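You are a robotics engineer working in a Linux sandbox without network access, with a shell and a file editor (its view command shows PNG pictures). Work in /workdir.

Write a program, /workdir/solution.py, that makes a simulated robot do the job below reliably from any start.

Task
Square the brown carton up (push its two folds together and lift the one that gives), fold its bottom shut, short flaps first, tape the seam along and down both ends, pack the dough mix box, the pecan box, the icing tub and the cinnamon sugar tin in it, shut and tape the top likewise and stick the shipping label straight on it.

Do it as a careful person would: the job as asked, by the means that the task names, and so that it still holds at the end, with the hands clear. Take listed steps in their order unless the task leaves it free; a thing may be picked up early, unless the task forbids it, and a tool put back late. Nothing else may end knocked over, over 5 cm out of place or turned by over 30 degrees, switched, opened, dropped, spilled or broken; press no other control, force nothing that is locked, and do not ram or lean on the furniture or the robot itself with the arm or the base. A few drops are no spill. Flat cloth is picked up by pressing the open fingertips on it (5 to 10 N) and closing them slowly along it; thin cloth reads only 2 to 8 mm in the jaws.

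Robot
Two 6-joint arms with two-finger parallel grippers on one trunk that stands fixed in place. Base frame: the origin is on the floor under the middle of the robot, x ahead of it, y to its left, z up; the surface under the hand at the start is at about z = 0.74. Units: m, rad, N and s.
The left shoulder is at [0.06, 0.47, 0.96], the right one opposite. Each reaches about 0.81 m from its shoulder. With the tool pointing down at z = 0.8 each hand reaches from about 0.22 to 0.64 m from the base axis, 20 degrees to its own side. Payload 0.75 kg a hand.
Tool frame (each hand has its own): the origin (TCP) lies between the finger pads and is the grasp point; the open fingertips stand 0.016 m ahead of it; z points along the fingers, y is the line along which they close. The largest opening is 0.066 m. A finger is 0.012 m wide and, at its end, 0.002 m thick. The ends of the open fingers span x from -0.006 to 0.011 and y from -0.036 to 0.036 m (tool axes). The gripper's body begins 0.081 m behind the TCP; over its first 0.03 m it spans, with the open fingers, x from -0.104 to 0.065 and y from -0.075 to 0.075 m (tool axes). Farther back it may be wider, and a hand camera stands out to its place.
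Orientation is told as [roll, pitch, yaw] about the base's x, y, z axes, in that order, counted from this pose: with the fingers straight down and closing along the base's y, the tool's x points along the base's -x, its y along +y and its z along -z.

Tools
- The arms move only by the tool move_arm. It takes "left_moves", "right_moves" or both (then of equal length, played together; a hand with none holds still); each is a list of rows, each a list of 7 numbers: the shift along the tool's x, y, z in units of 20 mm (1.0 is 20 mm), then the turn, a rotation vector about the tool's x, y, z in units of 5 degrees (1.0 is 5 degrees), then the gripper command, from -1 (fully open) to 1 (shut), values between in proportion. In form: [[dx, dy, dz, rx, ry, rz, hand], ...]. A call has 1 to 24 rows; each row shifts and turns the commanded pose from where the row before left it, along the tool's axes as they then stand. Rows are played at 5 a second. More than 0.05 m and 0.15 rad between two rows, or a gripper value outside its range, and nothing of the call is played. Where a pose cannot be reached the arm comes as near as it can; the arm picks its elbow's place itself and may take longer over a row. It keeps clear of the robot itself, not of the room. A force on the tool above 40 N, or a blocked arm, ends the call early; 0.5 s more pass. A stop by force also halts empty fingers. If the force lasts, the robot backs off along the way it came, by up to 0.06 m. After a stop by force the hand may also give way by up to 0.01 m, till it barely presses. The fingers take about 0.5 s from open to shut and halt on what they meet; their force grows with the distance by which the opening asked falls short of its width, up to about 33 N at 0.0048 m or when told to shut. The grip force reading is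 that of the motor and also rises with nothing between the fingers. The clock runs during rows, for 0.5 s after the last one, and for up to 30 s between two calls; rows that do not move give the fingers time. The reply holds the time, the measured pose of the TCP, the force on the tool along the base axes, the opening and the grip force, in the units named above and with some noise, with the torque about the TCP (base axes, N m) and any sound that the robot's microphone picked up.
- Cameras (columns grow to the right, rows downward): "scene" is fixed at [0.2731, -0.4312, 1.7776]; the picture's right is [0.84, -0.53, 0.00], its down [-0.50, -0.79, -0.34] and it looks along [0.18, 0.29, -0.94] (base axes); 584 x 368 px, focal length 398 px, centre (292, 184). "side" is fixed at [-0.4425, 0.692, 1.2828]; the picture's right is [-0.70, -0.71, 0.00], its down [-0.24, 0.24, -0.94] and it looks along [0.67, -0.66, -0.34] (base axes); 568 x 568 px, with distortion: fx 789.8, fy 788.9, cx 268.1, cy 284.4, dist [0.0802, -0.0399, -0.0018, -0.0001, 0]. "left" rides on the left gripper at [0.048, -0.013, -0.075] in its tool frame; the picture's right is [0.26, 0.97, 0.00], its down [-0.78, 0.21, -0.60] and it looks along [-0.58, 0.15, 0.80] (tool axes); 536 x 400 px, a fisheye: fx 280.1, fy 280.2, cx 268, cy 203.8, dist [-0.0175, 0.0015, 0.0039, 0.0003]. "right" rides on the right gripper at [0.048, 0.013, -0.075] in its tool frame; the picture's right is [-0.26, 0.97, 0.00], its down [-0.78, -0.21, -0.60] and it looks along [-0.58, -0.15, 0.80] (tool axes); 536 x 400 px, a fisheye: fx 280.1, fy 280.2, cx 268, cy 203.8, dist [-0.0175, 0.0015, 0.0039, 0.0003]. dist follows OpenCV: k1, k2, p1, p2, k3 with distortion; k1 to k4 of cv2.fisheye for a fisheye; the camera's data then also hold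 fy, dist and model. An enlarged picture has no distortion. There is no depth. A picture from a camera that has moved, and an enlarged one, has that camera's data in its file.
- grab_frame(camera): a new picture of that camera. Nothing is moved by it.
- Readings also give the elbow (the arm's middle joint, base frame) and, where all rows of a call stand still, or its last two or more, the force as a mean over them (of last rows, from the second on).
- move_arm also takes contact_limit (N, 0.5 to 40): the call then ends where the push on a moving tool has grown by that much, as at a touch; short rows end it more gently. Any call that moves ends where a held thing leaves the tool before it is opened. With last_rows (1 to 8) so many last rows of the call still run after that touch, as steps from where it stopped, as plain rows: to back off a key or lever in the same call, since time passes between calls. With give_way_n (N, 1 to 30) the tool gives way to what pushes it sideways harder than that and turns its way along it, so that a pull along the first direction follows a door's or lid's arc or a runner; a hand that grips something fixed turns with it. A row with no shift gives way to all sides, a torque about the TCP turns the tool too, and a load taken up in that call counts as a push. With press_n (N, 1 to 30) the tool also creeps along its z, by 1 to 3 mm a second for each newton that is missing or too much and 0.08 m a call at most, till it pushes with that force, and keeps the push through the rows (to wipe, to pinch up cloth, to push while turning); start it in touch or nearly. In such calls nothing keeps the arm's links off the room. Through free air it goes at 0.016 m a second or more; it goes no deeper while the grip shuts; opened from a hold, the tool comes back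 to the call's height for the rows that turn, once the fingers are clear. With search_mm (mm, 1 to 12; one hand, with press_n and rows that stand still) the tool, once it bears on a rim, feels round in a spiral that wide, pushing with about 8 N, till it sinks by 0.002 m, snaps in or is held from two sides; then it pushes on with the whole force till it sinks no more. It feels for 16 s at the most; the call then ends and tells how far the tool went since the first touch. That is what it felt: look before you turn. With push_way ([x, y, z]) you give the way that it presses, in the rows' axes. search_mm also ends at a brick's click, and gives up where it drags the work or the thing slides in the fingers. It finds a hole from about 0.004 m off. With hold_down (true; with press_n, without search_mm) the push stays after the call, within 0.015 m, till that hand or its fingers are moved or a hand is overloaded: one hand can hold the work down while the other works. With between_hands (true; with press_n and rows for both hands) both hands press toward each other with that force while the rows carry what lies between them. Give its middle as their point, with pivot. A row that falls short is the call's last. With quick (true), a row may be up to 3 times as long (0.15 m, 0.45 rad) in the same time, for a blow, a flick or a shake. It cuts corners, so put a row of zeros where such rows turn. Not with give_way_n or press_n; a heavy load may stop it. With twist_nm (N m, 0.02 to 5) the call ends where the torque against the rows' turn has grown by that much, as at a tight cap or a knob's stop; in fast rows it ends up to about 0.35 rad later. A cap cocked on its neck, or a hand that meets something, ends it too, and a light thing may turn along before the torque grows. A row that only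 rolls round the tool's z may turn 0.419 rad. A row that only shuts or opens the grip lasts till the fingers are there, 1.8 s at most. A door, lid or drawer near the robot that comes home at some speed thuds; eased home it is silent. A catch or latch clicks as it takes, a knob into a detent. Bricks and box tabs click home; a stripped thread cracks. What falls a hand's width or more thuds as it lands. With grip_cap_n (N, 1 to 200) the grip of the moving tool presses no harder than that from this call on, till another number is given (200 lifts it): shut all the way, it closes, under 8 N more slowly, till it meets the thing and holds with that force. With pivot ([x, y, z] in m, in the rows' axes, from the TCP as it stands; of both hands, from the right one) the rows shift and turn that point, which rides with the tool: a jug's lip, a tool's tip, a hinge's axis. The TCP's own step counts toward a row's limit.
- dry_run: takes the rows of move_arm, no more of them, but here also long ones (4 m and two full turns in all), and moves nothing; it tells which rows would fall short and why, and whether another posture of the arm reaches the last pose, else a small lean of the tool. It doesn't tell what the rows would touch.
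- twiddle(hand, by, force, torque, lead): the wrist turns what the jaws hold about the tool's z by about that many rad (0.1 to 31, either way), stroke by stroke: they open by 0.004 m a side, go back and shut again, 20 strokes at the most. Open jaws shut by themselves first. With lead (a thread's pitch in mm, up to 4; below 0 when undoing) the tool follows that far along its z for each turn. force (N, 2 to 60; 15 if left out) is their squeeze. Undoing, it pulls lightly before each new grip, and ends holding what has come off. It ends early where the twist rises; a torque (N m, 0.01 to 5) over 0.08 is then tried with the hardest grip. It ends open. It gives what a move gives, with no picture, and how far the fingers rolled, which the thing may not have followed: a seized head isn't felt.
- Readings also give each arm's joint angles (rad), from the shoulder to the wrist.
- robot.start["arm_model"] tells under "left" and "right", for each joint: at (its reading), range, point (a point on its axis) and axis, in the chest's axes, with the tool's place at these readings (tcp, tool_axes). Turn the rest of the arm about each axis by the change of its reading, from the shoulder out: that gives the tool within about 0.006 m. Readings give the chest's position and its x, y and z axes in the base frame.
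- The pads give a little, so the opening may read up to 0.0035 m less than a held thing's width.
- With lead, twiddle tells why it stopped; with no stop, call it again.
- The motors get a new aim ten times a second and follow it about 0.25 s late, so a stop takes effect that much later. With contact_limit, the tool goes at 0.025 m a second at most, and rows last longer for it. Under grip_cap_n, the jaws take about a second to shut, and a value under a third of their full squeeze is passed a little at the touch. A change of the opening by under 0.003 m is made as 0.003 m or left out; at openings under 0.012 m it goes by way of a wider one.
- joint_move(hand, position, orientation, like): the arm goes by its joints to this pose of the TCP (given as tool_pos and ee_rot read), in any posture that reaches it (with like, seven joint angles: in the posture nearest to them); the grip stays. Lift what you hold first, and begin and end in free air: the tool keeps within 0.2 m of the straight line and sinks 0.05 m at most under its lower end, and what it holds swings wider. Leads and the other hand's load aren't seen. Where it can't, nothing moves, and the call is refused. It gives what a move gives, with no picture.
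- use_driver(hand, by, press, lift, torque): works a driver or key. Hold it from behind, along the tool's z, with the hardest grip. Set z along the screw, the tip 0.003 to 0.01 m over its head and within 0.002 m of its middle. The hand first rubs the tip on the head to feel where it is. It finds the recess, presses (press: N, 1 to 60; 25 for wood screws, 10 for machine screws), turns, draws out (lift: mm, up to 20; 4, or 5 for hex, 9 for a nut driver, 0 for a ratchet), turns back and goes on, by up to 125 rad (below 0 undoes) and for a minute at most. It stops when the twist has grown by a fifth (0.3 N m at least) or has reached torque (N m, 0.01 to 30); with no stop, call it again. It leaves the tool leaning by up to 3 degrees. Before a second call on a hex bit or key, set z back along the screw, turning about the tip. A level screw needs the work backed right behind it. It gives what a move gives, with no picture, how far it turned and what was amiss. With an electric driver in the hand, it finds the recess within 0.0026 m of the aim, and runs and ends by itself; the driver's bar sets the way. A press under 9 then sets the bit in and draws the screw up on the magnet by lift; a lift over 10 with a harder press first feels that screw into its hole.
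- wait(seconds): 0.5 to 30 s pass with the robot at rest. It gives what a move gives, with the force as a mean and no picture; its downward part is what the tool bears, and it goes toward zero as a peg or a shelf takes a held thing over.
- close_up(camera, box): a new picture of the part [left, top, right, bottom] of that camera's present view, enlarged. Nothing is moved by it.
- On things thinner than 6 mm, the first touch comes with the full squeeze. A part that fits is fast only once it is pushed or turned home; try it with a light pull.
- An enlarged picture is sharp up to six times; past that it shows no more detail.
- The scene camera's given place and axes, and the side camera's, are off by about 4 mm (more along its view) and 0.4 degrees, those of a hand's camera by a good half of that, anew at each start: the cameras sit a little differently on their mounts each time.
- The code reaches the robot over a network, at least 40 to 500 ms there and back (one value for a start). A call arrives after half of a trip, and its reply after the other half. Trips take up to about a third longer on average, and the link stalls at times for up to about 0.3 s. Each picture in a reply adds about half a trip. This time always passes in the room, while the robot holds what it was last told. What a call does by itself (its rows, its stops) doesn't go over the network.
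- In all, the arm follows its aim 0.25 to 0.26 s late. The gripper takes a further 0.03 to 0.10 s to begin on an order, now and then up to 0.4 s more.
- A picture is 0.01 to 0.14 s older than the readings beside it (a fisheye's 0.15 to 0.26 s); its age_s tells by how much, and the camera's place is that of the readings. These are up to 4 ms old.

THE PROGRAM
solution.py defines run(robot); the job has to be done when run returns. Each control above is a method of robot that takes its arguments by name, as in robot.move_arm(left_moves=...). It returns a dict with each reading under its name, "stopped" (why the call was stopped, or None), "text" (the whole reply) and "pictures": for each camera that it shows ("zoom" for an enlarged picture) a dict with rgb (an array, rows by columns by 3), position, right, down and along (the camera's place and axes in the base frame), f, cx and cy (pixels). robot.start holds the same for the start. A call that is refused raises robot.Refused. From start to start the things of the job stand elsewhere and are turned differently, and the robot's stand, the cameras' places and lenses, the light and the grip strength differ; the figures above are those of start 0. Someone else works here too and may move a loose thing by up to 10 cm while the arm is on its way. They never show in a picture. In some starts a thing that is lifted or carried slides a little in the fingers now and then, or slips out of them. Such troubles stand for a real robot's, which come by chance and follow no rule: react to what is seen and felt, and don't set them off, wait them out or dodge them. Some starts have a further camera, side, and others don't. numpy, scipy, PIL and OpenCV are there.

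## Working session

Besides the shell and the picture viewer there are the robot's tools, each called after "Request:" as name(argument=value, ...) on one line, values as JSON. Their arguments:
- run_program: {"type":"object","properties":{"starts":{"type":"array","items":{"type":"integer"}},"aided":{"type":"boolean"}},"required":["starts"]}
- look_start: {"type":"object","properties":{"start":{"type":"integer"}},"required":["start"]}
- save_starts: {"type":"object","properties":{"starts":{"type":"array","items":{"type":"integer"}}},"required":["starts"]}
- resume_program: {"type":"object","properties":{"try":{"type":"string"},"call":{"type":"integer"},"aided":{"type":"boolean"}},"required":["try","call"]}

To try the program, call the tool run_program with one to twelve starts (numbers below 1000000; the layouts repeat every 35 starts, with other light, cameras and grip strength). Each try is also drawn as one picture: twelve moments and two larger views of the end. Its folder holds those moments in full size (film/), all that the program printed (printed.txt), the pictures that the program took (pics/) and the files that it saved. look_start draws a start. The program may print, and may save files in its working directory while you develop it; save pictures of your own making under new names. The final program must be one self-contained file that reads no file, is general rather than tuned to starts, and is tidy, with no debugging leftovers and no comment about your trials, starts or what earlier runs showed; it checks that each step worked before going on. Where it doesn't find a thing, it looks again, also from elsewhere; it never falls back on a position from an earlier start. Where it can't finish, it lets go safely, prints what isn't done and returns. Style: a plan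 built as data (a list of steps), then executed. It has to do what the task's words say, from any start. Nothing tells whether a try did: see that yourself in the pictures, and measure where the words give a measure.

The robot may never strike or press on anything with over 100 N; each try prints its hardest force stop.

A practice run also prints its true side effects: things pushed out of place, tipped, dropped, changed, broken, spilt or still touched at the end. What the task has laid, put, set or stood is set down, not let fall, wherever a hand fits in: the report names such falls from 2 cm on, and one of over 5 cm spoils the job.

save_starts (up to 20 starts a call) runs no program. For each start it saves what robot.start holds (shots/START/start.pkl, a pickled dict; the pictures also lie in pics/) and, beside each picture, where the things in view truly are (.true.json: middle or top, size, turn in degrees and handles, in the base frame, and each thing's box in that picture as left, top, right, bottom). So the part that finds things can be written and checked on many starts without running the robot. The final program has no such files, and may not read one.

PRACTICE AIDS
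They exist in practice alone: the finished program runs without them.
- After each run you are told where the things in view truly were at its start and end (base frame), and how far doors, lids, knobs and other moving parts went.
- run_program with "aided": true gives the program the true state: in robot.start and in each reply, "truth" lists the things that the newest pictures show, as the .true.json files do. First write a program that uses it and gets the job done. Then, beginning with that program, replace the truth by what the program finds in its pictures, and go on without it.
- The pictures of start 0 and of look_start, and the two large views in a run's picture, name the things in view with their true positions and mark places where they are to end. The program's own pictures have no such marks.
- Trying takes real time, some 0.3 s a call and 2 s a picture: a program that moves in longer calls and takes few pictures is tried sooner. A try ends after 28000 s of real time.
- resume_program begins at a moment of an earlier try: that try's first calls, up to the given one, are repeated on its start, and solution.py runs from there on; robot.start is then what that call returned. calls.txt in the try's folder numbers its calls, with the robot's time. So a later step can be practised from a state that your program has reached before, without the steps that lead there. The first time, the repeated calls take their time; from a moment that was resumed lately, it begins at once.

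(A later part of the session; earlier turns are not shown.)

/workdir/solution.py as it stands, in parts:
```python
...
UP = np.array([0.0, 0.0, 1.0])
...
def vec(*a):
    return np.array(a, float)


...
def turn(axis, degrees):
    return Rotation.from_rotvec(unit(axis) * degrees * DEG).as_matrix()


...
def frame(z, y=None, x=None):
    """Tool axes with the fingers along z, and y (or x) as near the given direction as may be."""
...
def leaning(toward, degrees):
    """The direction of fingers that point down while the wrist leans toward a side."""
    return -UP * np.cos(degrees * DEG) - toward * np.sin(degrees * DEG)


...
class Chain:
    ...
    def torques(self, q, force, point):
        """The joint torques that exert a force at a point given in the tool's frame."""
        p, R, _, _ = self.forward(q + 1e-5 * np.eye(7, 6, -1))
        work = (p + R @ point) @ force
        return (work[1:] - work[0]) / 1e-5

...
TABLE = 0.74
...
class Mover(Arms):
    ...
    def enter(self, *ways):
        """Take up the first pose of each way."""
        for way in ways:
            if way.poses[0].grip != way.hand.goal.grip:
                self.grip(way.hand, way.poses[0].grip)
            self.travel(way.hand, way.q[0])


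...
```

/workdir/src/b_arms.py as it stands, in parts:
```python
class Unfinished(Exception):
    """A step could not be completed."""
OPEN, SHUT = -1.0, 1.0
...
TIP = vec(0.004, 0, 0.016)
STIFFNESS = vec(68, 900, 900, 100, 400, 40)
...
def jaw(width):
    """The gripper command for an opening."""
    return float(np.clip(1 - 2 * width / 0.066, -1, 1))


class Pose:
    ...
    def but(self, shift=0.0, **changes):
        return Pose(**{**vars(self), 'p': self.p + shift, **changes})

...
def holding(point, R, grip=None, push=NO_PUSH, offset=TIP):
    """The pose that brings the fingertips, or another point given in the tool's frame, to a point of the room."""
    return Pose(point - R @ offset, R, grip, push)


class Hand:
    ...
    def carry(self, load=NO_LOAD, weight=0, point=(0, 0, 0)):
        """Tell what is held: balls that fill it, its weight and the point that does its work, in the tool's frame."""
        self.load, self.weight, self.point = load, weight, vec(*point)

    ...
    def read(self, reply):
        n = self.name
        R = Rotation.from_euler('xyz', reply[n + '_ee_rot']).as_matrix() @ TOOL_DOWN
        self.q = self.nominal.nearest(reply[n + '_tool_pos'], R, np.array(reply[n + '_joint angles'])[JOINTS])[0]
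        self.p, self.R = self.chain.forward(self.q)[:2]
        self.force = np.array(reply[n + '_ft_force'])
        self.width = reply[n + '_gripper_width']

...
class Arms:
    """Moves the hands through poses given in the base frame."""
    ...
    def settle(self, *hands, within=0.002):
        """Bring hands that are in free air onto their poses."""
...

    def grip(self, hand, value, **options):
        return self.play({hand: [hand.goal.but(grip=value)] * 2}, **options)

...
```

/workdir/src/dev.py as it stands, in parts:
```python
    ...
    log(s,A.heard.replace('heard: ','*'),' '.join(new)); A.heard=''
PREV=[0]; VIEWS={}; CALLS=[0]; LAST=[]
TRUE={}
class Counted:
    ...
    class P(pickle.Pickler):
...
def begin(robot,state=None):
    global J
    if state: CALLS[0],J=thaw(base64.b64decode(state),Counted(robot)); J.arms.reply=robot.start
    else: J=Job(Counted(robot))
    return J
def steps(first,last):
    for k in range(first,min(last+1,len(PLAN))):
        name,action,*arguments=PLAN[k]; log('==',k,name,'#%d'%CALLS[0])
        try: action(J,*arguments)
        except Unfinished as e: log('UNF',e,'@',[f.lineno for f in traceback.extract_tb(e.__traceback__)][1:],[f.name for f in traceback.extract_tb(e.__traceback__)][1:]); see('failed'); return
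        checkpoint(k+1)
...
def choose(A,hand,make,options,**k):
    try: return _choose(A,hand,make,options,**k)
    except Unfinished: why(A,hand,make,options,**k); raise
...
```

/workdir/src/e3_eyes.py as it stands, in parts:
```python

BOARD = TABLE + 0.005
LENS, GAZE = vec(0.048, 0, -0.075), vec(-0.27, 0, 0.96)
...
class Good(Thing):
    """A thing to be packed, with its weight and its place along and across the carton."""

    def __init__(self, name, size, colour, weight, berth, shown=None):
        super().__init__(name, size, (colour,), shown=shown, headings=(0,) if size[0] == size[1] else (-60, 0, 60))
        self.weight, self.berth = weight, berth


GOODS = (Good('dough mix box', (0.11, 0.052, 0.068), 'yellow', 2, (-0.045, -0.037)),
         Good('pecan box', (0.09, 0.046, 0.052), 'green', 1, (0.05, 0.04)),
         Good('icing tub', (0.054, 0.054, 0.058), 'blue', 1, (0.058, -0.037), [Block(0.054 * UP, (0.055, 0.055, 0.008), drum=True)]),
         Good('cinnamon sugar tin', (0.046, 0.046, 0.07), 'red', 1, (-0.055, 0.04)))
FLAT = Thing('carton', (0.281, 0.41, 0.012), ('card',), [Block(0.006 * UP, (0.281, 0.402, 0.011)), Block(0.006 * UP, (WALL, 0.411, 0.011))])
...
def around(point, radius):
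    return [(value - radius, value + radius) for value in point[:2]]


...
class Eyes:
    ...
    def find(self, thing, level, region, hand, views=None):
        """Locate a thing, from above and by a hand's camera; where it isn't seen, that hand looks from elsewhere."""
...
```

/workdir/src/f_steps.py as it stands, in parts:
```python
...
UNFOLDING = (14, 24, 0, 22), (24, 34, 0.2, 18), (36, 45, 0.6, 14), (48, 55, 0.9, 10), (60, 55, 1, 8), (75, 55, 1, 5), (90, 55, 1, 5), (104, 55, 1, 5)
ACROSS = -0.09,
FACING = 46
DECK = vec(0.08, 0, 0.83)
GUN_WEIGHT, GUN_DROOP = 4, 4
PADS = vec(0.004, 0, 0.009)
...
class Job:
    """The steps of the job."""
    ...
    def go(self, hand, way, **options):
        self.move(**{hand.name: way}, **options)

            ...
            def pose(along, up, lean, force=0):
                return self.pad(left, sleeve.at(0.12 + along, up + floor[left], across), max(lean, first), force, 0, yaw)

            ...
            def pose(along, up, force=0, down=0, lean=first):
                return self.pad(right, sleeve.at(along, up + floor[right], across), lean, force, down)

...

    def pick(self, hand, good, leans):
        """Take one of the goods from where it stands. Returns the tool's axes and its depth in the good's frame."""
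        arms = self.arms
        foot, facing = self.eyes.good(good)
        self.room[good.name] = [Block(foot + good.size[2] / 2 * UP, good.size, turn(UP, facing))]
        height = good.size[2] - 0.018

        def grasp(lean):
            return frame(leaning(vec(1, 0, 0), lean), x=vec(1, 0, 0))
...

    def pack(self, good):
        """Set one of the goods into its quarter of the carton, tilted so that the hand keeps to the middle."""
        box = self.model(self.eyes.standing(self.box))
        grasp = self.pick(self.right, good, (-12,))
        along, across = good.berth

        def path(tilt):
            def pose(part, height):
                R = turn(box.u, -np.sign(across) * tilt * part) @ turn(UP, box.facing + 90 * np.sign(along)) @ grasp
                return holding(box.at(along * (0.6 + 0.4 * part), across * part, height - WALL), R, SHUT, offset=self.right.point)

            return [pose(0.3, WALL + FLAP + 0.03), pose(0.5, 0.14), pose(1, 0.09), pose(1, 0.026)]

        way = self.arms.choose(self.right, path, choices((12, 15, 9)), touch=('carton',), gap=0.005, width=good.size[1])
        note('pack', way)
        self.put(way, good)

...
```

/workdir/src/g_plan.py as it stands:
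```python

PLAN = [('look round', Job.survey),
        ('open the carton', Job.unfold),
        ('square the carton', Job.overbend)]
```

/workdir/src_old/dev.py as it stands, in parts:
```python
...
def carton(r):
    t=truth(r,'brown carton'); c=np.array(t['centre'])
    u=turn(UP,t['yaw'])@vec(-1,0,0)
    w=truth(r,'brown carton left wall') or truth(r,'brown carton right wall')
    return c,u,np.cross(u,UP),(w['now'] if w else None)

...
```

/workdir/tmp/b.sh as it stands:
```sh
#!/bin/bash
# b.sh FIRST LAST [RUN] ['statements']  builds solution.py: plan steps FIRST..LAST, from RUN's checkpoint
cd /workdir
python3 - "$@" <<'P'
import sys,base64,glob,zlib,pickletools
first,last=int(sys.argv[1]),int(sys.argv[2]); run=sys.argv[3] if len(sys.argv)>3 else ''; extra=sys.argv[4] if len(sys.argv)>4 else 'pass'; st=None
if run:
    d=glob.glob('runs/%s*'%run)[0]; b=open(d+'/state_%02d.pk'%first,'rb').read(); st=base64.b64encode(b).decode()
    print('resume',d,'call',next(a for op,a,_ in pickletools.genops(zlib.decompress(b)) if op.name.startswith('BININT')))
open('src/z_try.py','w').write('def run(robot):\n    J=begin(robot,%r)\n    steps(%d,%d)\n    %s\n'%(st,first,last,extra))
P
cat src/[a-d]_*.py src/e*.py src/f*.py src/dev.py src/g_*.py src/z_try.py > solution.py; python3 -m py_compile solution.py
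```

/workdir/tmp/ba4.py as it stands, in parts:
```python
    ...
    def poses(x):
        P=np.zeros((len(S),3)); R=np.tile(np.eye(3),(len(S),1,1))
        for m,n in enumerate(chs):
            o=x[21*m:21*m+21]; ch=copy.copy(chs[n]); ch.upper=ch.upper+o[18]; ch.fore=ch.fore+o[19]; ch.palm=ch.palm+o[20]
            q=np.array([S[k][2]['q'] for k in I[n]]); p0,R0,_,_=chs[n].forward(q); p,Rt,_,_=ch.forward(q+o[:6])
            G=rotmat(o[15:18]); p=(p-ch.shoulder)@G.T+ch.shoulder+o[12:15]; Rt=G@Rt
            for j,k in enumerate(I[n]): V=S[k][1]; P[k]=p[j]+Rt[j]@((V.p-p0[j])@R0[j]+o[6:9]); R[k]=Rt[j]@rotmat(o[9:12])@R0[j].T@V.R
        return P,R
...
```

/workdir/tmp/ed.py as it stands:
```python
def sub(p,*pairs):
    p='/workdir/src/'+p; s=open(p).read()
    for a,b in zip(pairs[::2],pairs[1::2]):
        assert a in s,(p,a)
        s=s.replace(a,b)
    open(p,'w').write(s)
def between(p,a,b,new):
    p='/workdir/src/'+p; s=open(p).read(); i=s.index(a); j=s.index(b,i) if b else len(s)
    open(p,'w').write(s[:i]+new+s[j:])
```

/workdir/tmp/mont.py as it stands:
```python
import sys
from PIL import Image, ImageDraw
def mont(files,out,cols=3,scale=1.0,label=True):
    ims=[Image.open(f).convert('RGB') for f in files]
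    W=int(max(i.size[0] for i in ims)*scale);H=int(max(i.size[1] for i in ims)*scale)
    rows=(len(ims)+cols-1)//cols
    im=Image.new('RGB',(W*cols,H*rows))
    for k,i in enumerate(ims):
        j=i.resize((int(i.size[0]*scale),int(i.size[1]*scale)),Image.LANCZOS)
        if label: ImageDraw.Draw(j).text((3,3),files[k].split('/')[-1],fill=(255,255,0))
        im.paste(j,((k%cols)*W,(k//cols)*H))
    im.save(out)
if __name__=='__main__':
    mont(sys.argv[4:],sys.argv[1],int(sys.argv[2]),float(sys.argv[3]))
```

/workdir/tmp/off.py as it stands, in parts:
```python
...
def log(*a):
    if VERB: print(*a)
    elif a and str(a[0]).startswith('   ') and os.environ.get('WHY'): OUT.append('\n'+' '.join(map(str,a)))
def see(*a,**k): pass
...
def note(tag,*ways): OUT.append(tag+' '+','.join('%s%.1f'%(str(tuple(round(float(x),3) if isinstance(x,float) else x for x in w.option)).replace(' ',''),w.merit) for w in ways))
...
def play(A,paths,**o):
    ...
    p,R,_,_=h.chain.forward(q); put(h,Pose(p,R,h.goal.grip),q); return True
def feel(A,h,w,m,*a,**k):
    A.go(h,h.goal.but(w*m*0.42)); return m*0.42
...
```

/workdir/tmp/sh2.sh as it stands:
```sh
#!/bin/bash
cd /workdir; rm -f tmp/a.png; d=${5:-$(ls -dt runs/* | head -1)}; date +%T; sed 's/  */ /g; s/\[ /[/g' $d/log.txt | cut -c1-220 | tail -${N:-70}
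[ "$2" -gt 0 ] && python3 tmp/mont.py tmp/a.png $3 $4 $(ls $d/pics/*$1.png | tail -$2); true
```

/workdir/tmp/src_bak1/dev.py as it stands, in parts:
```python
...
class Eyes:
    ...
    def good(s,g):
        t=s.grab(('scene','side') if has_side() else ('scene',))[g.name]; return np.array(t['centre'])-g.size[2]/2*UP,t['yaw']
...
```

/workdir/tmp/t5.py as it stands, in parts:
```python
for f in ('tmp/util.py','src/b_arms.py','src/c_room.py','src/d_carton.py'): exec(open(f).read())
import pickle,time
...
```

```bash
cd /workdir && cat > tmp/e.py <<'E'
exec(open('/workdir/tmp/ed.py').read())
between('b_arms.py','    def feel(','    def grip(','''    def feel(self, hand, way, most):
        """Creep along a direction till the hand comes no farther. Returns how far it got, or None."""
        give = (hand.chain.torques(hand.q, way, hand.point) ** 2 / STIFFNESS).sum()
        stride, margin = np.clip(8 * give, 0.0015, 0.004), np.clip(6 * give, 0.001, 0.0028)
        first, lag = hand.goal, []
        for gone in np.arange(stride, most + stride, stride):
            if self.go(hand, first.but(way * gone)):
                return (hand.p - first.p) @ way
            lag.append(hand.lag() @ way)
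            FEEL.append('%.1f/%.0f' % (lag[-1] * 1000, hand.force @ way))
            if lag[-1] - min(lag) > margin:
                gone -= lag[-1] - min(lag)
                self.go(hand, first.but(way * gone))
                log('   feel k%.1f' % (0.001 / give), *FEEL[-6:]); FEEL.clear()
                return gone
        return None

''')
sub('dev.py','PREV=[0];','FEEL=[]; PREV=[0];')
sub('e3_eyes.py','''    """A thing to be packed, with its weight and its place along and across the carton."""

    def __init__(self, name, size, colour, weight, berth, shown=None):''','''    """A thing to be packed, with its weight, its waiting place on the robot's deck and its berth in the carton."""

    def __init__(self, name, size, colour, weight, waiting, berth, shown=None):''',
'self.weight, self.berth = weight, berth','self.weight, self.waiting, self.berth = weight, vec(*waiting, DECK), berth',
"'yellow', 2, (-0.045","'yellow', 2, (0.09, -0.06), (-0.045",
"'green', 1, (0.05","'green', 1, (-0.04, 0.06), (0.05",
"'blue', 1, (0.058, -0.037), ","'blue', 1, (0.09, 0.06), (0.058, -0.037),\n              ",
"'red', 1, (-0.055","'red', 1, (-0.04, -0.06), (-0.055",
'BOARD = TABLE + 0.005','BOARD, DECK = TABLE + 0.005, 0.833')
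sub('f_steps.py','DECK = vec(0.08, 0, 0.83)\n','','ACROSS = -0.09,','ACROSS = 0, -0.025, 0.025, -0.048, 0.048, -0.09, 0.09')
between('f_steps.py','    def pick(','    def pack(','''    def reach_for(self, hand, thing, plan):
        """Hover over a thing and look again, till it is still where the way down was planned for. Returns that way."""
        arms = self.arms
        way = plan(*self.eyes.places[thing.name])
        for _ in range(4):
            arms.enter(way)
            foot = self.eyes.places[thing.name][0]
            way = plan(*self.eyes.find(thing, foot[2], around(foot, 0.12), hand))
            if np.abs(way.q[0] - hand.q).max() < 0.25 and np.linalg.norm(way.poses[0].p - hand.p) < 0.025:
                self.go(hand, way.poses[0], step=0.01)
                arms.settle(hand, within=0.003)
                return way
        raise Unfinished('the %s does not stay in its place' % thing.name)

    def check_grip(self, hand, thing, width):
        if not -0.008 < hand.width - width < 0.005:
            raise Unfinished('the %s is not in the %s hand' % (thing.name, hand.name))

    def pick(self, hand, good, leans):
        """Take one of the goods from where it stands. Returns the tool's axes in the good's frame."""
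        arms, height = self.arms, good.size[2] - 0.02

        def grasp(lean):
            return frame(leaning(vec(1, 0, 0), lean), x=vec(1, 0, 0))

        def plan(foot, facing):
            def path(lean, yaw):
                down = holding(foot + height * UP, turn(UP, facing + yaw) @ grasp(lean), OPEN)
                return [down.but(-0.08 * down.R[:, 2]), down.but(-0.03 * down.R[:, 2]), down, down.but(0.09 * UP, grip=SHUT)]

            yaws = range(0, 360, 30 if good.round else 180)
            return arms.choose(hand, path, [(0.06 * k, lean, yaw) for k, lean in enumerate(leans) for yaw in yaws],
                               touch=(good.name,), ignore=('carton',) if self.box is None else (), gap=0.01)

        way = self.reach_for(hand, good, plan)
        note('pick', way)
        self.go(hand, way.poses[1], step=0.012)
        arms.settle(hand)
        self.go(hand, way.poses[2], step=0.008)
        arms.play({hand: [hand.goal.but(grip=SHUT)] * 7}, grip_cap_n=20)
        see('grasp', None)
        self.check_grip(hand, good, good.size[1])
        del self.room[good.name]
        R = grasp(way.option[0])
        sole = TIP - height * UP @ R
        spots = [vec(x, 0, z) for x in np.linspace(-0.5, 0.5, 3) * (good.size[0] - good.size[1]) for z in (0.026, good.size[2] - 0.024)]
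        hand.carry(np.array([(*(sole + spot @ R), good.size[1] / 2) for spot in spots]), good.weight, sole)
        self.go(hand, way.poses[3], step=0.012)
        self.check_grip(hand, good, good.size[1])
        return R

    def put(self, way, good):
        """Go down a way with one of the goods till it stands, let go, and go back up."""
        arms, hand = self.arms, way.hand
        arms.enter(way)
        arms.settle(hand, within=0.003)
        self.go(hand, way.poses[1:], step=0.01)
        self.check_grip(hand, good, good.size[1])
        if arms.feel(hand, -UP, 0.04) is None:
            raise Unfinished('the %s finds nothing to stand on' % good.name)
        log('   sole', hand.p + hand.R @ hand.point)
        hand.carry()
        arms.grip(hand, jaw(good.size[1] + 0.012), grip_cap_n=200)
        self.go(hand, [pose.but(grip=hand.goal.grip) for pose in way.poses[-2::-1]], step=0.015)
        arms.grip(hand, OPEN)

    def relay(self, good):
        """Set one of the goods on the deck, out of the carton's way and within the right hand's reach."""
        left = self.left
        grasp = self.pick(left, good, (15, -15, 25, -25, 35, -35, 45, -45))

        def path(yaw):
            down = holding(good.waiting + 0.012 * UP, turn(UP, yaw) @ grasp, SHUT, offset=left.point)
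            return [down.but(0.09 * UP), down.but(0.04 * UP), down]

        way = self.arms.choose(left, path, [(0, yaw) for yaw in range(0, 360, 30)], touch=('stand',), width=good.size[1])
        note('relay', way)
        self.put(way, good)
        self.eyes.find(good, DECK, around(good.waiting, 0.04), left)
        log('   true', TRUE[good.name]['centre'], TRUE[good.name]['tilt'])

''')
open('/workdir/src/g_plan.py','w').write('''

PLAN = [('look round', Job.survey),
        *(('set the %s aside' % good.name, Job.relay, good) for good in GOODS),
        ('open the carton', Job.unfold),
        ('square the carton', Job.overbend)]
''')
E
python3 tmp/e.py && tmp/b.sh 0 0 && W=260 python3 tmp/off.py '
Job.check_grip=lambda *a:None
def find(E,th,level=None,region=None,*a):
    if level==DECK: E.places[th.name]=(th.waiting,0)
    f=E.places[th.name]; E.room[th.name]=[b.moved(*f) for b in th.blocks]; return f
Eyes.find=find; TRUE.update({g.name:dict(centre=0,tilt=0) for g in GOODS})
for g in GOODS: J.relay(g)
OUT[:]=[o for o in OUT if o[0]=="!" or float(o.split(")")[-1])<1.5]
' 2>&1 | tail -40
```

```text
0  |306 relay 1s
1  |292 relay 0s
2  |306 relay 0s
3  |292 relay 1s
4  |314 relay 1s
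5  |292 relay 1s
6  |292 relay 1s
7  |306 relay 1s
8  |292 relay 1s
9  |282 relay 1s
10  |306 relay 1s
11  |302 relay 0s
12  |292 relay 0s
13  |281 relay 0s
14  |292 relay 0s
15  |292 relay 1s
16  |306 relay 1s
17  |286 relay 1s
18  |281 relay 1s
19  |306 relay 1s
20  |306 relay 1s
21  |286 relay 1s
22  |306 relay 1s
23  |286 relay 1s
24  |292 relay 1s
25  |292 relay 1s
26  |306 relay 1s
27  |282 relay 1s
28  |282 relay 1s
29  |306 relay 1s
30  |282 relay 0s
31  |306 relay 1s
32  |301 relay 1s
33  |281 relay 1s
34  |281 relay 1s
```

```bash
cd /workdir && tmp/b.sh 0 6
```

```text
(no output)
```

Request:
run_program(starts=[24,3], aided=true)

```text
start 24: the program ran to its end; ended at 262 s after 226 calls; force stops 1, the hardest at 40 N; side effects: kit carton is still touched; kit carton back is still touched; kit mix is still touched; kit pecans is still touched; kit icing is still touched; kit sugar is still touched; picture: runs/095_start24/film.png
truly, at the start (base frame, m): brown carton middle [0.382, -0.01, 0.742], turned -92.0 degrees; dough mix box middle [0.395, 0.377, 0.779], turned -72.0 degrees; brown carton inside top [0.332, -0.008, 0.828], turned -92.0 degrees; pecan box middle [0.33, 0.262, 0.771], turned -72.0 degrees; icing tub middle [0.302, 0.378, 0.774], turned -75.0 degrees; cinnamon sugar tin middle [0.424, 0.265, 0.78], turned -75.0 degrees; shipping label middle [0.524, 0.175, 0.815], turned -99.0 degrees; brown carton left wall middle [0.383, 0.026, 0.749], turned to 2.0 degrees (shut 90.0, open 0.0); brown carton left bottom flap middle [0.288, 0.029, 0.749], turned to 0.0 degrees (shut 90.0, open 0.0); brown carton front bottom flap middle [0.283, -0.006, 0.742], turned to 0.0 degrees (shut 90.0, open 0.0); packing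 board middle [0.361, 0.323, 0.742], turned -75.0 degrees; brown carton back wall middle [0.375, -0.179, 0.752], turned to 178.0 degrees (shut 90.0, open 0.0); brown carton back bottom flap middle [0.277, -0.176, 0.752], turned to 0.0 degrees (shut 90.0, open 0.0); brown carton left top flap middle [0.478, 0.022, 0.749], turned to 0.0 degrees (shut 90.0, open 0.0); brown carton front top flap middle [0.481, -0.013, 0.742], turned to 0.0 degrees (shut 90.0, open 0.0); brown carton back top flap middle [0.474, -0.183, 0.752], turned to 0.0 degrees (shut 90.0, open 0.0)
truly, at the end (base frame, m): brown carton middle [0.383, -0.021, 0.745], turned -93.0 degrees; dough mix box middle [0.086, -0.059, 0.867], turned -150.0 degrees; brown carton inside top [0.334, -0.016, 0.832], turned -93.0 degrees; pecan box middle [-0.043, 0.062, 0.859], turned 180.0 degrees; icing tub middle [0.086, 0.061, 0.862], turned -105.0 degrees; cinnamon sugar tin middle [-0.045, -0.057, 0.868], turned -76.0 degrees; shipping label middle [0.524, 0.175, 0.815], turned -99.0 degrees; brown carton left wall middle [0.385, 0.019, 0.773], turned to 16.9 degrees (shut 90.0, open 0.0); brown carton right wall middle [0.374, -0.222, 0.776], turned to 16.9 degrees (shut 90.0, open 0.0); brown carton left bottom flap middle [0.29, 0.024, 0.773], turned to 0.0 degrees (shut 90.0, open 0.0); brown carton back wall middle [0.376, -0.182, 0.803], turned to 163.1 degrees (shut 90.0, open 0.0); brown carton right bottom flap middle [0.279, -0.217, 0.776], turned to -0.0 degrees (shut 90.0, open 0.0); brown carton back bottom flap middle [0.277, -0.177, 0.803], turned to 0.0 degrees (shut 90.0, open 0.0); brown carton front bottom flap middle [0.284, -0.016, 0.745], turned to 0.1 degrees (shut 90.0, open 0.0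); brown carton left top flap middle [0.48, 0.015, 0.773], turned to 0.0 degrees (shut 90.0, open 0.0); brown carton right top flap middle [0.469, -0.226, 0.776], turned to -0.0 degrees (shut 90.0, open 0.0)
truly, parts that move: brown carton left wall turns from 90 (shut) to 0 (open) degrees: 2 at the start, 2 to 17 on the way, 16.9 at the end; brown carton left bottom flap turns from 90 (shut) to 0 (open) degrees: 0 at the start, 0 to 0 on the way, 0 at the end; brown carton front bottom flap turns from 90 (shut) to 0 (open) degrees: 0 at the start, 0 to 0.1 on the way, 0.1 at the end; brown carton back wall turns from 90 (shut) to 0 (open) degrees: 178 at the start, 163 to 178 on the way, 163.1 at the end; brown carton back bottom flap turns from 90 (shut) to 0 (open) degrees: 0 at the start, 0 to 0 on the way, 0 at the end; brown carton left top flap turns from 90 (shut) to 0 (open) degrees: 0 at the start, 0 to 0 on the way, 0 at the end; brown carton front top flap turns from 90 (shut) to 0 (open) degrees: 0 at the start, 0 to 0 on the way, 0 at the end; brown carton back top flap turns from 90 (shut) to 0 (open) degrees: 0 at the start, 0 to 0 on the way, 0 at the end

start 3: the program ran to its end; ended at 302 s after 249 calls; force stops 0; side effects: kit mix is still touched; kit pecans is still touched; kit icing is still touched; kit sugar is still touched; picture: runs/095_start3/film.png
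truly, at the start (base frame, m): brown carton middle [0.457, -0.083, 0.742], turned -89.0 degrees; dough mix box middle [0.44, 0.229, 0.779], turned -87.0 degrees; brown carton inside top [0.408, -0.084, 0.828], turned -89.0 degrees; pecan box middle [0.348, 0.135, 0.771], turned -87.0 degrees; icing tub middle [0.35, 0.255, 0.774], turned -90.0 degrees; cinnamon sugar tin middle [0.44, 0.114, 0.78], turned -90.0 degrees; shipping label middle [0.556, 0.182, 0.815], turned -80.0 degrees; packing board middle [0.394, 0.187, 0.742], turned -90.0 degrees; brown carton front bottom flap middle [0.359, -0.085, 0.742], turned to 0.0 degrees (shut 90.0, open 0.0); brown carton left bottom flap middle [0.362, -0.049, 0.749], turned to 0.0 degrees (shut 90.0, open 0.0); brown carton back bottom flap middle [0.361, -0.254, 0.752], turned to 0.0 degrees (shut 90.0, open 0.0); brown carton left wall middle [0.457, -0.048, 0.749], turned to 2.0 degrees (shut 90.0, open 0.0); brown carton right bottom flap middle [0.365, -0.289, 0.745], turned to -0.0 degrees (shut 90.0, open 0.0); label feeder middle [0.582, 0.186, 0.777], turned -80.0 degrees; brown carton back wall middle [0.459, -0.253, 0.752], turned to 178.0 degrees (shut 90.0, open 0.0); brown carton right wall middle [0.46, -0.289, 0.745], turned to 2.0 degrees (shut 90.0, open 0.0)
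truly, at the end (base frame, m): brown carton middle [0.455, -0.168, 0.742], turned -89.0 degrees; dough mix box middle [0.096, -0.058, 0.867], turned -150.0 degrees; pecan box middle [-0.034, 0.059, 0.859], turned -180.0 degrees; icing tub middle [0.096, 0.063, 0.862], turned 180.0 degrees; cinnamon sugar tin middle [-0.034, -0.062, 0.868], turned 180.0 degrees; shipping label middle [0.556, 0.182, 0.815], turned -80.0 degrees; brown carton back bottom flap middle [0.356, -0.165, 0.915], turned to 0.0 degrees (shut 90.0, open 0.0); brown carton left bottom flap middle [0.359, -0.046, 0.829], turned to 0.2 degrees (shut 90.0, open 0.0); brown carton right bottom flap middle [0.362, -0.289, 0.829], turned to 0.0 degrees (shut 90.0, open 0.0); brown carton left wall middle [0.454, -0.044, 0.829], turned to 91.3 degrees (shut 90.0, open 0.0); brown carton back wall middle [0.455, -0.164, 0.915], turned to 88.7 degrees (shut 90.0, open 0.0); brown carton right wall middle [0.457, -0.288, 0.829], turned to 91.3 degrees (shut 90.0, open 0.0); brown carton left top flap middle [0.549, -0.043, 0.829], turned to -0.0 degrees (shut 90.0, open 0.0); packing board middle [0.394, 0.186, 0.742], turned -90.0 degrees; brown carton back top flap middle [0.554, -0.163, 0.915], turned to 0.0 degrees (shut 90.0, open 0.0); brown carton right top flap middle [0.552, -0.287, 0.829], turned to 0.0 degrees (shut 90.0, open 0.0)
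truly, parts that move: brown carton front bottom flap turns from 90 (shut) to 0 (open) degrees: 0 at the start, 0 to 0.5 on the way, 0.5 at the end; brown carton left bottom flap turns from 90 (shut) to 0 (open) degrees: 0 at the start, 0 to 0.3 on the way, 0.2 at the end; brown carton back bottom flap turns from 90 (shut) to 0 (open) degrees: 0 at the start, 0 to 0 on the way, 0 at the end; brown carton left wall turns from 90 (shut) to 0 (open) degrees: 2 at the start, 2 to 135 on the way, 91.3 at the end; brown carton right bottom flap turns from 90 (shut) to 0 (open) degrees: -0 at the start, -0 to -0 on the way, 0 at the end; brown carton back wall turns from 90 (shut) to 0 (open) degrees: 178 at the start, 45 to 178 on the way, 88.7 at the end; brown carton right wall turns from 90 (shut) to 0 (open) degrees: 2 at the start, 2 to 135 on the way, 91.3 at the end; brown carton left top flap turns from 90 (shut) to 0 (open) degrees: 0 at the start, 0 to 0 on the way, -0 at the end
```

```bash
cd /workdir && for d in $(ls -dt runs/* | head -2); do echo $d; N=90 tmp/sh2.sh '' 0 0 0 $d | cut -c1-170; done
```

```text
runs/095_start3
18:44:40
== 0 look round #0
calib 2832 0.9459745762711864 0.15807169446341215
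 carton [0.4524 -0.1736 0.6 ] 0.97 0.02
 tape gun [0.4681 -0.4623 1.2 ] 0.90 0.06
 label feeder [0.5778 0.1804 8.1 ] 0.76 0.10
 dough mix box [0.437 0.2257 -87.5 ] 0.86 0.20
 pecan box [0.3435 0.1317 -87.5 ] 0.85 0.10
 icing tub [0.3465 0.2509 0. ] 0.83 0.20
 cinnamon sugar tin [0.4357 0.1108 0. ] 0.88 0.08
 cal l [0.3 -0.3 0. 0.7 0.6 0.8] r [0.1 -0.4 0.4 -1.4 1.8 -1.4] edge 0.270
== 1 set the dough mix box aside #81
 dough mix box [0.4369 0.2249 -86.9 ] 0.76 0.12
pick l (15, 180) m2.00 q[25 18 101 16 54 -72]
grasp #90 |r e[-2 0 -1] F[2 0 0] w66 BOX457,-83,742/y-89/t0
relay l (30,) m1.98 q[81 32 56 13 86 -70]
 feel k2.3 -0.4/-3 -0.1/-2 0.2/-3 0.3/-2 2.8/-6
 sole [0.0888 -0.0592 0.8309]
 dough mix box [0.091 -0.059 -150.6 ] 0.71 0.12
 true [0.096, -0.058, 0.867] 0
== 2 set the pecan box aside #109
 pecan box [0.344 0.1311 -87.5 ] 0.73 0.15
pick l (15, 180) m2.00 q[43 16 108 14 45 -54]
grasp #118 |l e[2 -1 1] F[-2 2 3] w45 |r e[-3 1 -1] F[1 0 -1] w66 
relay l (0,) m1.98 q[96 12 91 15 76 -88]
 feel k3.4 0.5/-4 0.1/-4 0.7/-4 1.2/-4 1.2/-5 3.0/-10
 sole [-0.0407 0.0601 0.832 ]
 pecan box [-0.0386 0.0595 0. ] 0.73 0.14
 true [-0.034, 0.059, 0.859] 0
== 3 set the icing tub aside #136
 icing tub [0.3469 0.2514 0. ] 0.84 0.10
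pick l (15, 120) m2.00 q[32 1 129 11 37 -37]
grasp #145 |r e[-3 1 -1] F[1 1 0] w66 
relay l (30,) m1.98 q[79 8 95 14 72 -76]
 feel k3.4 -0.2/-4 0.2/-3 -0.3/-4 -0.3/-4 -0.2/-3 1.5/-7
 sole [0.0888 0.061 0.8329]
 icing tub [0.0915 0.0634 0. ] 0.84 0.15
 true [0.097, 0.063, 0.862] 0
== 4 set the cinnamon sugar tin aside #162
 cinnamon sugar tin [0.4357 0.1108 0. ] 0.81 0.10
pick l (15, 90) m2.00 q[37 29 84 13 59 -60]
grasp #172 |l e[0 -1 0] F[-5 5 3] w43 |r e[-3 0 -1] F[1 0 -1] w66 
relay l (0,) m1.98 q[95 39 44 14 95 -84]
 feel k2.2 -0.1/-2 1.0/-4 1.6/-4 0.9/-4 3.6/-10
 sole [-0.0416 -0.0604 0.8343]
 cinnamon sugar tin [-0.0381 -0.0612 0. ] 0.86 0.07
 true [-0.034, -0.062, 0.868] 0
== 5 open the carton #191
unfold l (-0.048, 0, np.float64(0.08141284102180596), 24, 0) m1.96 q[47 39 75 20 50 36] | r (-0.048, 0, np.float64(0.08141284102180596), 20) m1.98 q[6 13 117 28 49 -10]
 feel k2.0 -0.8/-5 0.2/-8 4.1/-13
 feel k5.0 0.4/-5 0.7/-4 0.6/-4 0.7/-5 1.2/-9 2.7/-13
floor 0.0024909398294973295 0.0018213894276034592
k3 0.4086 [-0.2862 0.0107] #212 |l e[0 2 0] F[-11 16 5] w66 |r e[2 4 2] F[0 -3 -4] w66 
k4 0.4085 [-0.2865 0.0105] #213 |r e[3 3 2] F[1 -4 -3] w66 
k5 0.4072 [-0.2857 0.0106] #214 |l e[0 1 0] F[4 16 10] w66 |r e[3 4 2] F[-1 -20 -3] w66 
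k6 0.4045 [-0.2805 0.0484] #215 |r e[0 5 1] F[1 -19 -6] w66 lw15
k7 0.3976 [-0.2777 0.0788] #216 |l e[-4 2 -2] F[10 7 -5] w66 |r e[0 8 4] F[-1 -15 -1] w66 lw26
k8 0.3859 [-0.2797 0.1107] #217 |l e[-2 1 -2] F[1 12 9] w66 |r e[-1 9 5] F[0 -10 0] w66 lw39
k9 0.3715 [-0.2753 0.1345] #218 |l e[-4 -2 -1] F[1 7 5] w66 |r e[0 5 2] F[1 -7 -4] w66 lw50
k10 0.3706 [-0.2699 0.1521] #219 |l e[-3 -2 1] F[-10 17 11] w66 |r e[0 -4 -1] F[1 -9 -7] w66 lw52
k11 0.3562 [-0.2453 0.1677] #220 |l e[2 -1 8] F[7 -1 -1] w66 |r e[1 -9 -3] F[1 -7 -6] w66 lw66
k12 0.3264 [-0.2019 0.1748] #221 |l e[3 -1 6] F[6 -1 -2] w66 |r e[-2 0 -1] F[-7 -7 3] w66 lw90
k13 0.2972 [-0.1579 0.1676] #222 |l e[-4 -4 -1] F[11 -8 -10] w66 |r e[-5 3 -3] F[-7 -6 3] w66 lw108
== 6 square the carton #222
press #225 |r e[-3 2 -3] F[-8 -4 5] w66 BOX455,-176,743/y-90/t0 lw109
g112 #230 |r e[-3 1 -4] F[-8 -5 4] w66 BOX454,-177,742/y-89/t0 lw117
g120 #231 |r e[-2 -1 -5] F[-8 -7 2] w66 BOX454,-176,742/y-89/t0 lw124
g128 #232 |r e[-3 0 -3] F[-8 -8 2] w66 BOX453,-172,742/y-90/t0 lw131
g135 #233 |r e[1 -1 2] F[-8 -10 8] w66 BOX454,-167,742/y-90/t0 lw135
held #235 |r e[2 0 2] F[-5 -6 8] w66 BOX455,-166,742/y-90/t0
back #237 |r e[-1 2 1] F[10 6 0] w66 BOX455,-168,742/y-89/t0 lw92
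 lying [0.451 -0.175 0.6 91.9 ] [0.96 0.02] | true BOX455,-168,742/y-89/t0 lw91
runs/095_start24
18:44:40
== 0 look round #0
calib 3833 0.9454735194364727 0.11699461548201195
 carton [0.3835 -0.0951 -1.6 ] 0.92 0.03
 tape gun [0.4765 -0.4889 -4.7 ] 0.88 0.06
 label feeder [0.5532 0.1707 -9.4 ] 0.90 0.08
 dough mix box [0.3979 0.3767 -73.4 ] 0.84 0.07
 pecan box [0.3337 0.261 -71.6 ] 0.83 0.09
 icing tub [0.3038 0.3745 0. ] 0.81 0.19
 cinnamon sugar tin [0.4259 0.265 0. ] 0.87 0.06
 cal l [-1. -0.3 -0.2 2.5 -0.1 -2.3] r [1.2 -0.1 0.1 -2.9 -2. -1.9] edge 0.230
== 1 set the dough mix box aside #81
 dough mix box [0.398 0.3755 -72.5 ] 0.88 0.05
pick l (15, 180) m2.00 q[6 3 123 16 50 -77]
grasp #91 |r e[-3 0 0] F[2 2 0] w66 BOX382,-10,742/y-92/t0
relay l (30,) m1.97 q[83 32 56 11 86 -66]
 feel k2.3 0.3/-2 -0.2/-2 -0.6/-2 -0.9/-2 1.5/-5 4.6/-11
 sole [0.089 -0.0605 0.8311]
 dough mix box [0.0906 -0.0597 30.6 ] 0.71 0.09
 true [0.086, -0.058, 0.867] 0
== 2 set the pecan box aside #111
 pecan box [0.3332 0.2606 -72.2 ] 0.86 0.10
pick l (15, 180) m2.00 q[30 1 131 14 39 -52]
grasp #123 |r e[-3 0 0] F[0 -1 0] w66 
relay l (0,) m1.98 q[98 12 91 13 76 -84]
 feel k3.3 0.5/-5 0.9/-3 0.4/-4 1.1/-4 1.7/-7 3.7/-12
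 sole [-0.0403 0.0603 0.8323]
 pecan box [-0.0383 0.06 0. ] 0.73 0.12
 true [-0.043, 0.062, 0.859] 0
== 3 set the icing tub aside #141
 icing tub [0.3048 0.3772 0. ] 0.80 0.12
pick l (15, 30) m2.00 q[11 4 125 8 64 -143]
grasp #151 |r e[-3 0 0] F[-1 -1 0] w66 
relay l (0,) m1.98 q[80 13 89 12 82 -101]
 feel k3.6 -0.6/-4 -0.3/-4 -1.0/-4 -0.5/-3 -0.2/-4 1.7/-9
 sole [0.0891 0.0601 0.8314]
 icing tub [0.0879 0.0593 0. ] 0.77 0.15
 true [0.086, 0.062, 0.862] 0
== 4 set the cinnamon sugar tin aside #169
 cinnamon sugar tin [0.4259 0.265 0. ] 0.81 0.08
pick l (15, 0) m2.00 q[26 31 80 4 83 -154]
grasp #178 |r e[-3 0 0] F[0 1 1] w66 
relay l (0,) m1.97 q[96 39 44 12 96 -81]
 feel k2.2 -0.3/-4 -0.6/-3 -0.2/-3 -0.4/-3 2.5/-10
 sole [-0.042 -0.0597 0.8299]
 cinnamon sugar tin [-0.0403 -0.06 0. ] 0.88 0.10
 true [-0.045, -0.057, 0.868] 0
== 5 open the carton #197
unfold l (-0.025, 0, np.float64(0.13), 24, 0) m1.96 q[44 25 100 24 43 27] | r (-0.025, 0, np.float64(0.13), 20) m1.98 q[21 8 125 31 44 5]
 feel k2.8 0.9/-5 1.3/-4 1.2/-8 4.2/-13
 feel k5.5 0.2/-4 0.4/-5 -0.4/-4 -1.1/-4 -0.1/-12 1.4/-15
floor 0.0025770590592295584 0.001058770228926087
k3 0.4105 [-0.2909 0.0075] #220 |l e[-3 0 0] F[-10 14 8] w66 |r e[-1 -1 -1] F[-8 -9 5] w66 BOX382,-11,742/y-92/t0
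k4 0.4103 [-0.2909 0.0075] #221 |r e[0 -1 -1] F[-7 -8 6] w66 
k5 0.4103 [-0.2909 0.0072] #222 |r e[1 -1 -1] F[-3 -25 14] w66 
k6 0.4077 [-0.2865 0.042 ] #223 |r e[-5 -1 -5] F[-2 -22 -5] w66 BOX381,-11,742/y-92/t0 lw14
UNF a move was stopped: stopped in row 5 (left hand): the force on the tool passed its limit at 40 N (the readings are from after the stop); the commanded pose is now the
failed #226 |l e[0 0 0] F[0 1 2] w65 |r e[0 0 0] F[2 -2 5] w66 BOX383,-21,745/y-93/t2 lw17
```

```bash
cd /workdir && cat >> src/dev.py <<'E'
FINE=[]
_play=Arms.play
def fine_play(A,paths,**o):
    if not any(a<=CALLS[0]<b for a,b,_ in FINE): return _play(A,paths,**o)
    n=FINE[0][2]
    for k in range(0,len(next(iter(paths.values()))),n):
        r=_play(A,{h:P[k:k+n] for h,P in paths.items()},**o); PREV[0]=0; see(' ',None)
        if r: log(r[:90]); return r
Arms.play=fine_play
E
sed -i 's/^    steps(%d,%d)/XX/' tmp/b.sh; python3 - <<'P'
s=open('/workdir/tmp/b.sh').read()
s=s.replace("J=begin(robot,%r)\\n    steps(%d,%d)\\n    %s\\n'%(st,first,last,extra)","J=begin(robot,%r)\\n    %s\\n    steps(%d,%d)\\n    %s\\n'%(st,os.environ.get('PRE','pass'),first,last,extra)").replace('import sys,','import os,sys,')
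open('/workdir/tmp/b.sh','w').write(s)
P
sed -i "s/^        if not -0.008 < hand.width/        if not -0.008 < hand.width/" src/f_steps.py
PRE='FINE.append((223,240,1))' tmp/b.sh 5 5 095_start24
```

```text
resume runs/095_start24 call 197
```

Request:
resume_program(try="095_start24", call=197, aided=true)

```text
start 24: the program ran to its end; ended at 283 s after 50 calls; force stops 0; side effects: kit carton right is still touched; kit carton back is still touched; kit carton left is still touched; kit mix is still touched; kit pecans is still touched; kit icing is still touched; picture: runs/096_start24/film.png
truly, at the start (base frame, m): brown carton middle [0.382, -0.01, 0.742], turned -92.0 degrees; dough mix box middle [0.395, 0.377, 0.779], turned -72.0 degrees; brown carton inside top [0.332, -0.008, 0.828], turned -92.0 degrees; pecan box middle [0.33, 0.262, 0.771], turned -72.0 degrees; icing tub middle [0.302, 0.378, 0.774], turned -75.0 degrees; cinnamon sugar tin middle [0.424, 0.265, 0.78], turned -75.0 degrees; shipping label middle [0.524, 0.175, 0.815], turned -99.0 degrees; brown carton left wall middle [0.383, 0.026, 0.749], turned to 2.0 degrees (shut 90.0, open 0.0); brown carton left bottom flap middle [0.288, 0.029, 0.749], turned to 0.0 degrees (shut 90.0, open 0.0); brown carton front bottom flap middle [0.283, -0.006, 0.742], turned to 0.0 degrees (shut 90.0, open 0.0); packing board middle [0.361, 0.323, 0.742], turned -75.0 degrees; brown carton back wall middle [0.375, -0.179, 0.752], turned to 178.0 degrees (shut 90.0, open 0.0); brown carton back bottom flap middle [0.277, -0.176, 0.752], turned to 0.0 degrees (shut 90.0, open 0.0); brown carton left top flap middle [0.478, 0.022, 0.749], turned to 0.0 degrees (shut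 90.0, open 0.0); brown carton front top flap middle [0.481, -0.013, 0.742], turned to 0.0 degrees (shut 90.0, open 0.0); brown carton back top flap middle [0.474, -0.183, 0.752], turned to 0.0 degrees (shut 90.0, open 0.0)
truly, at the end (base frame, m): brown carton middle [0.373, -0.15, 0.742], turned -92.0 degrees; dough mix box middle [0.086, -0.058, 0.867], turned -150.0 degrees; brown carton inside top [0.323, -0.149, 0.829], turned -92.0 degrees; pecan box middle [-0.043, 0.062, 0.859], turned 180.0 degrees; icing tub middle [0.086, 0.062, 0.862], turned -105.0 degrees; cinnamon sugar tin middle [-0.045, -0.057, 0.868], turned -76.0 degrees; shipping label middle [0.524, 0.175, 0.815], turned -99.0 degrees; brown carton left wall middle [0.378, -0.001, 0.824], turned to 108.8 degrees (shut 90.0, open 0.0); brown carton left bottom flap middle [0.284, 0.002, 0.824], turned to 0.0 degrees (shut 90.0, open 0.0); brown carton back wall middle [0.375, -0.096, 0.906], turned to 71.2 degrees (shut 90.0, open 0.0); brown carton right wall middle [0.37, -0.245, 0.825], turned to 108.8 degrees (shut 90.0, open 0.0); brown carton back bottom flap middle [0.276, -0.092, 0.906], turned to 0.0 degrees (shut 90.0, open 0.0); brown carton left top flap middle [0.473, -0.005, 0.824], turned to 0.0 degrees (shut 90.0, open 0.0); brown carton right bottom flap middle [0.275, -0.241, 0.825], turned to -0.0 degrees (shut 90.0, open 0.0); brown carton back top flap middle [0.474, -0.099, 0.906], turned to 0.0 degrees (shut 90.0, open 0.0); brown carton right top flap middle [0.465, -0.248, 0.825], turned to -0.0 degrees (shut 90.0, open 0.0)
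truly, parts that move: brown carton left wall turns from 90 (shut) to 0 (open) degrees: 2 at the start, 2 to 108.8 on the way, 108.8 at the end; brown carton left bottom flap turns from 90 (shut) to 0 (open) degrees: 0 at the start, 0 to 0 on the way, 0 at the end; brown carton front bottom flap turns from 90 (shut) to 0 (open) degrees: 0 at the start, 0 to 0.1 on the way, 0.1 at the end; brown carton back wall turns from 90 (shut) to 0 (open) degrees: 178 at the start, 71.2 to 178 on the way, 71.2 at the end; brown carton back bottom flap turns from 90 (shut) to 0 (open) degrees: 0 at the start, 0 to 0 on the way, 0 at the end; brown carton left top flap turns from 90 (shut) to 0 (open) degrees: 0 at the start, 0 to 0 on the way, 0 at the end; brown carton front top flap turns from 90 (shut) to 0 (open) degrees: 0 at the start, 0 to 0 on the way, 0 at the end; brown carton back top flap turns from 90 (shut) to 0 (open) degrees: 0 at the start, 0 to 0 on the way, 0 at the end
```

```bash
cd /workdir && N=32 tmp/sh2.sh '' 0 0 0 | cut -c1-170
```

```text
18:49:54
 feel k5.6 -0.2/-4 0.1/-4 0.1/-5 0.0/-5 -1.4/-6 0.1/-11
floor 0.0028522198886780092 0.0009133252826352134
k3 0.4101 [-0.2906 0.0078] #221 |l e[-3 -1 0] F[-8 11 3] w66 |r e[-1 -1 0] F[-9 -7 6] w66 BOX382,-10,742/y-92/t0
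k4 0.4101 [-0.2906 0.0077] #222 |r e[-1 -1 0] F[-8 -7 4] w66 
k5 0.4100 [-0.2907 0.0076] #223 |r e[-1 0 -1] F[-5 -25 13] w66 BOX382,-11,742/y-92/t0
 #224 |l e[-2 -1 0] F[-1 24 12] w66 |r e[-4 -1 -6] F[1 -20 -9] w66 BOX381,-11,742/y-92/t0
 #225 |l e[-3 -1 0] F[-1 23 7] w66 |r e[-6 -1 -7] F[-1 -21 -11] w66 BOX381,-11,743/y-93/t1
 #226 |l e[-3 -1 0] F[3 19 9] w66 |r e[-6 -2 -7] F[-1 -21 -9] w66 BOX381,-11,742/y-93/t0 lw6
 #227 |l e[-3 -1 0] F[5 17 8] w66 |r e[-6 -2 -6] F[-2 -22 -8] w66 lw8
 #228 |l e[-3 -1 0] F[6 16 2] w66 |r e[-6 -1 -5] F[-2 -22 -8] w66 lw10
 #229 |l e[-3 -1 0] F[4 19 1] w66 |r e[-6 -2 -6] F[-3 -23 -7] w66 lw11
 #230 |l e[-4 -1 -1] F[5 17 0] w66 |r e[-6 -1 -5] F[-2 -22 -6] w66 BOX380,-11,742/y-93/t0 lw14
k6 0.4074 [-0.2861 0.0415] #230 |r e[-6 -1 -5] F[-2 -22 -6] w66 
 #231 |l e[-3 3 -1] F[10 16 6] w66 |r e[-8 3 -4] F[-2 -18 -5] w66 lw16
 #232 |l e[-4 3 -2] F[5 17 7] w66 |r e[-7 3 -3] F[3 -16 -2] w66 BOX379,-14,742/y-93/t0 lw18
 #233 |l e[-4 3 -1] F[6 16 1] w66 |r e[-5 3 -1] F[3 -14 -3] w66 BOX380,-18,742/y-92/t0 lw21
 #234 |l e[-4 3 -2] F[-2 21 9] w66 |r e[-6 3 -4] F[-3 -16 -3] w66 BOX380,-22,742/y-92/t0 lw22
 #235 |l e[-3 3 -2] F[3 19 10] w66 |r e[-6 3 -1] F[-3 -16 -3] w66 BOX380,-27,742/y-93/t0 lw25
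k7 0.4018 [-0.2923 0.0728] #235 |r e[-6 3 -1] F[-3 -16 -3] w66 
 #236 |l e[-1 4 -2] F[-1 23 13] w66 |r e[-5 5 0] F[0 -15 0] w66 BOX381,-31,742/y-93/t0 lw27
 #237 |l e[0 5 -2] F[-6 25 11] w66 |r e[-4 6 1] F[4 -10 0] w66 BOX382,-36,742/y-93/t0 lw29
 #238 |l e[1 5 -2] F[-6 24 12] w66 |r e[-5 5 0] F[2 -12 -1] w66 BOX382,-42,742/y-93/t0 lw30
 #239 |l e[2 4 -2] F[-4 25 12] w66 |r e[-5 5 1] F[2 -10 1] w66 BOX382,-48,742/y-93/t0 lw32
 #240 |l e[3 4 -2] F[-2 20 8] w66 |r e[-5 5 0] F[1 -11 1] w66 BOX383,-54,742/y-93/t0 lw34
 #241 |l e[2 5 -2] F[-6 21 10] w66 |r e[-4 7 2] F[2 -9 0] w66 BOX382,-59,742/y-93/t0 lw36
 #242 |l e[2 4 -2] F[-6 23 12] w66 |r e[-5 7 2] F[-1 -11 0] w66 BOX382,-66,742/y-93/t0 lw38
k8 0.3892 [-0.3109 0.1065] #242 |r e[-5 7 2] F[-1 -11 0] w66 
k9 0.3732 [-0.3177 0.1332] #243 |l e[2 2 -1] F[-4 15 8] w66 |r e[-3 6 2] F[-2 -7 -1] w66 BOX380,-98,742/y-93/t0 lw50
k10 0.3719 [-0.3187 0.149 ] #244 |l e[2 1 1] F[-8 18 8] w66 |r e[-2 -4 -3] F[0 -9 -8] w66 BOX380,-107,746/y-93/t2 lw51
k11 0.3560 [-0.2934 0.1655] #245 |l e[5 1 8] F[3 6 2] w66 |r e[1 -9 -4] F[-8 -12 -2] w66 BOX383,-118,744/y-93/t1 lw66
k12 0.3322 [-0.2582 0.1732] #246 |l e[11 3 11] F[4 7 2] w66 |r e[2 -8 -2] F[-7 -12 4] w66 BOX385,-132,742/y-94/t0 lw84
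k13 0.2952 [-0.2062 0.1659] #247 |l e[-4 -3 1] F[7 -4 -6] w65 |r e[-5 3 -4] F[-6 -7 3] w66 BOX373,-150,742/y-92/t0 lw109
```

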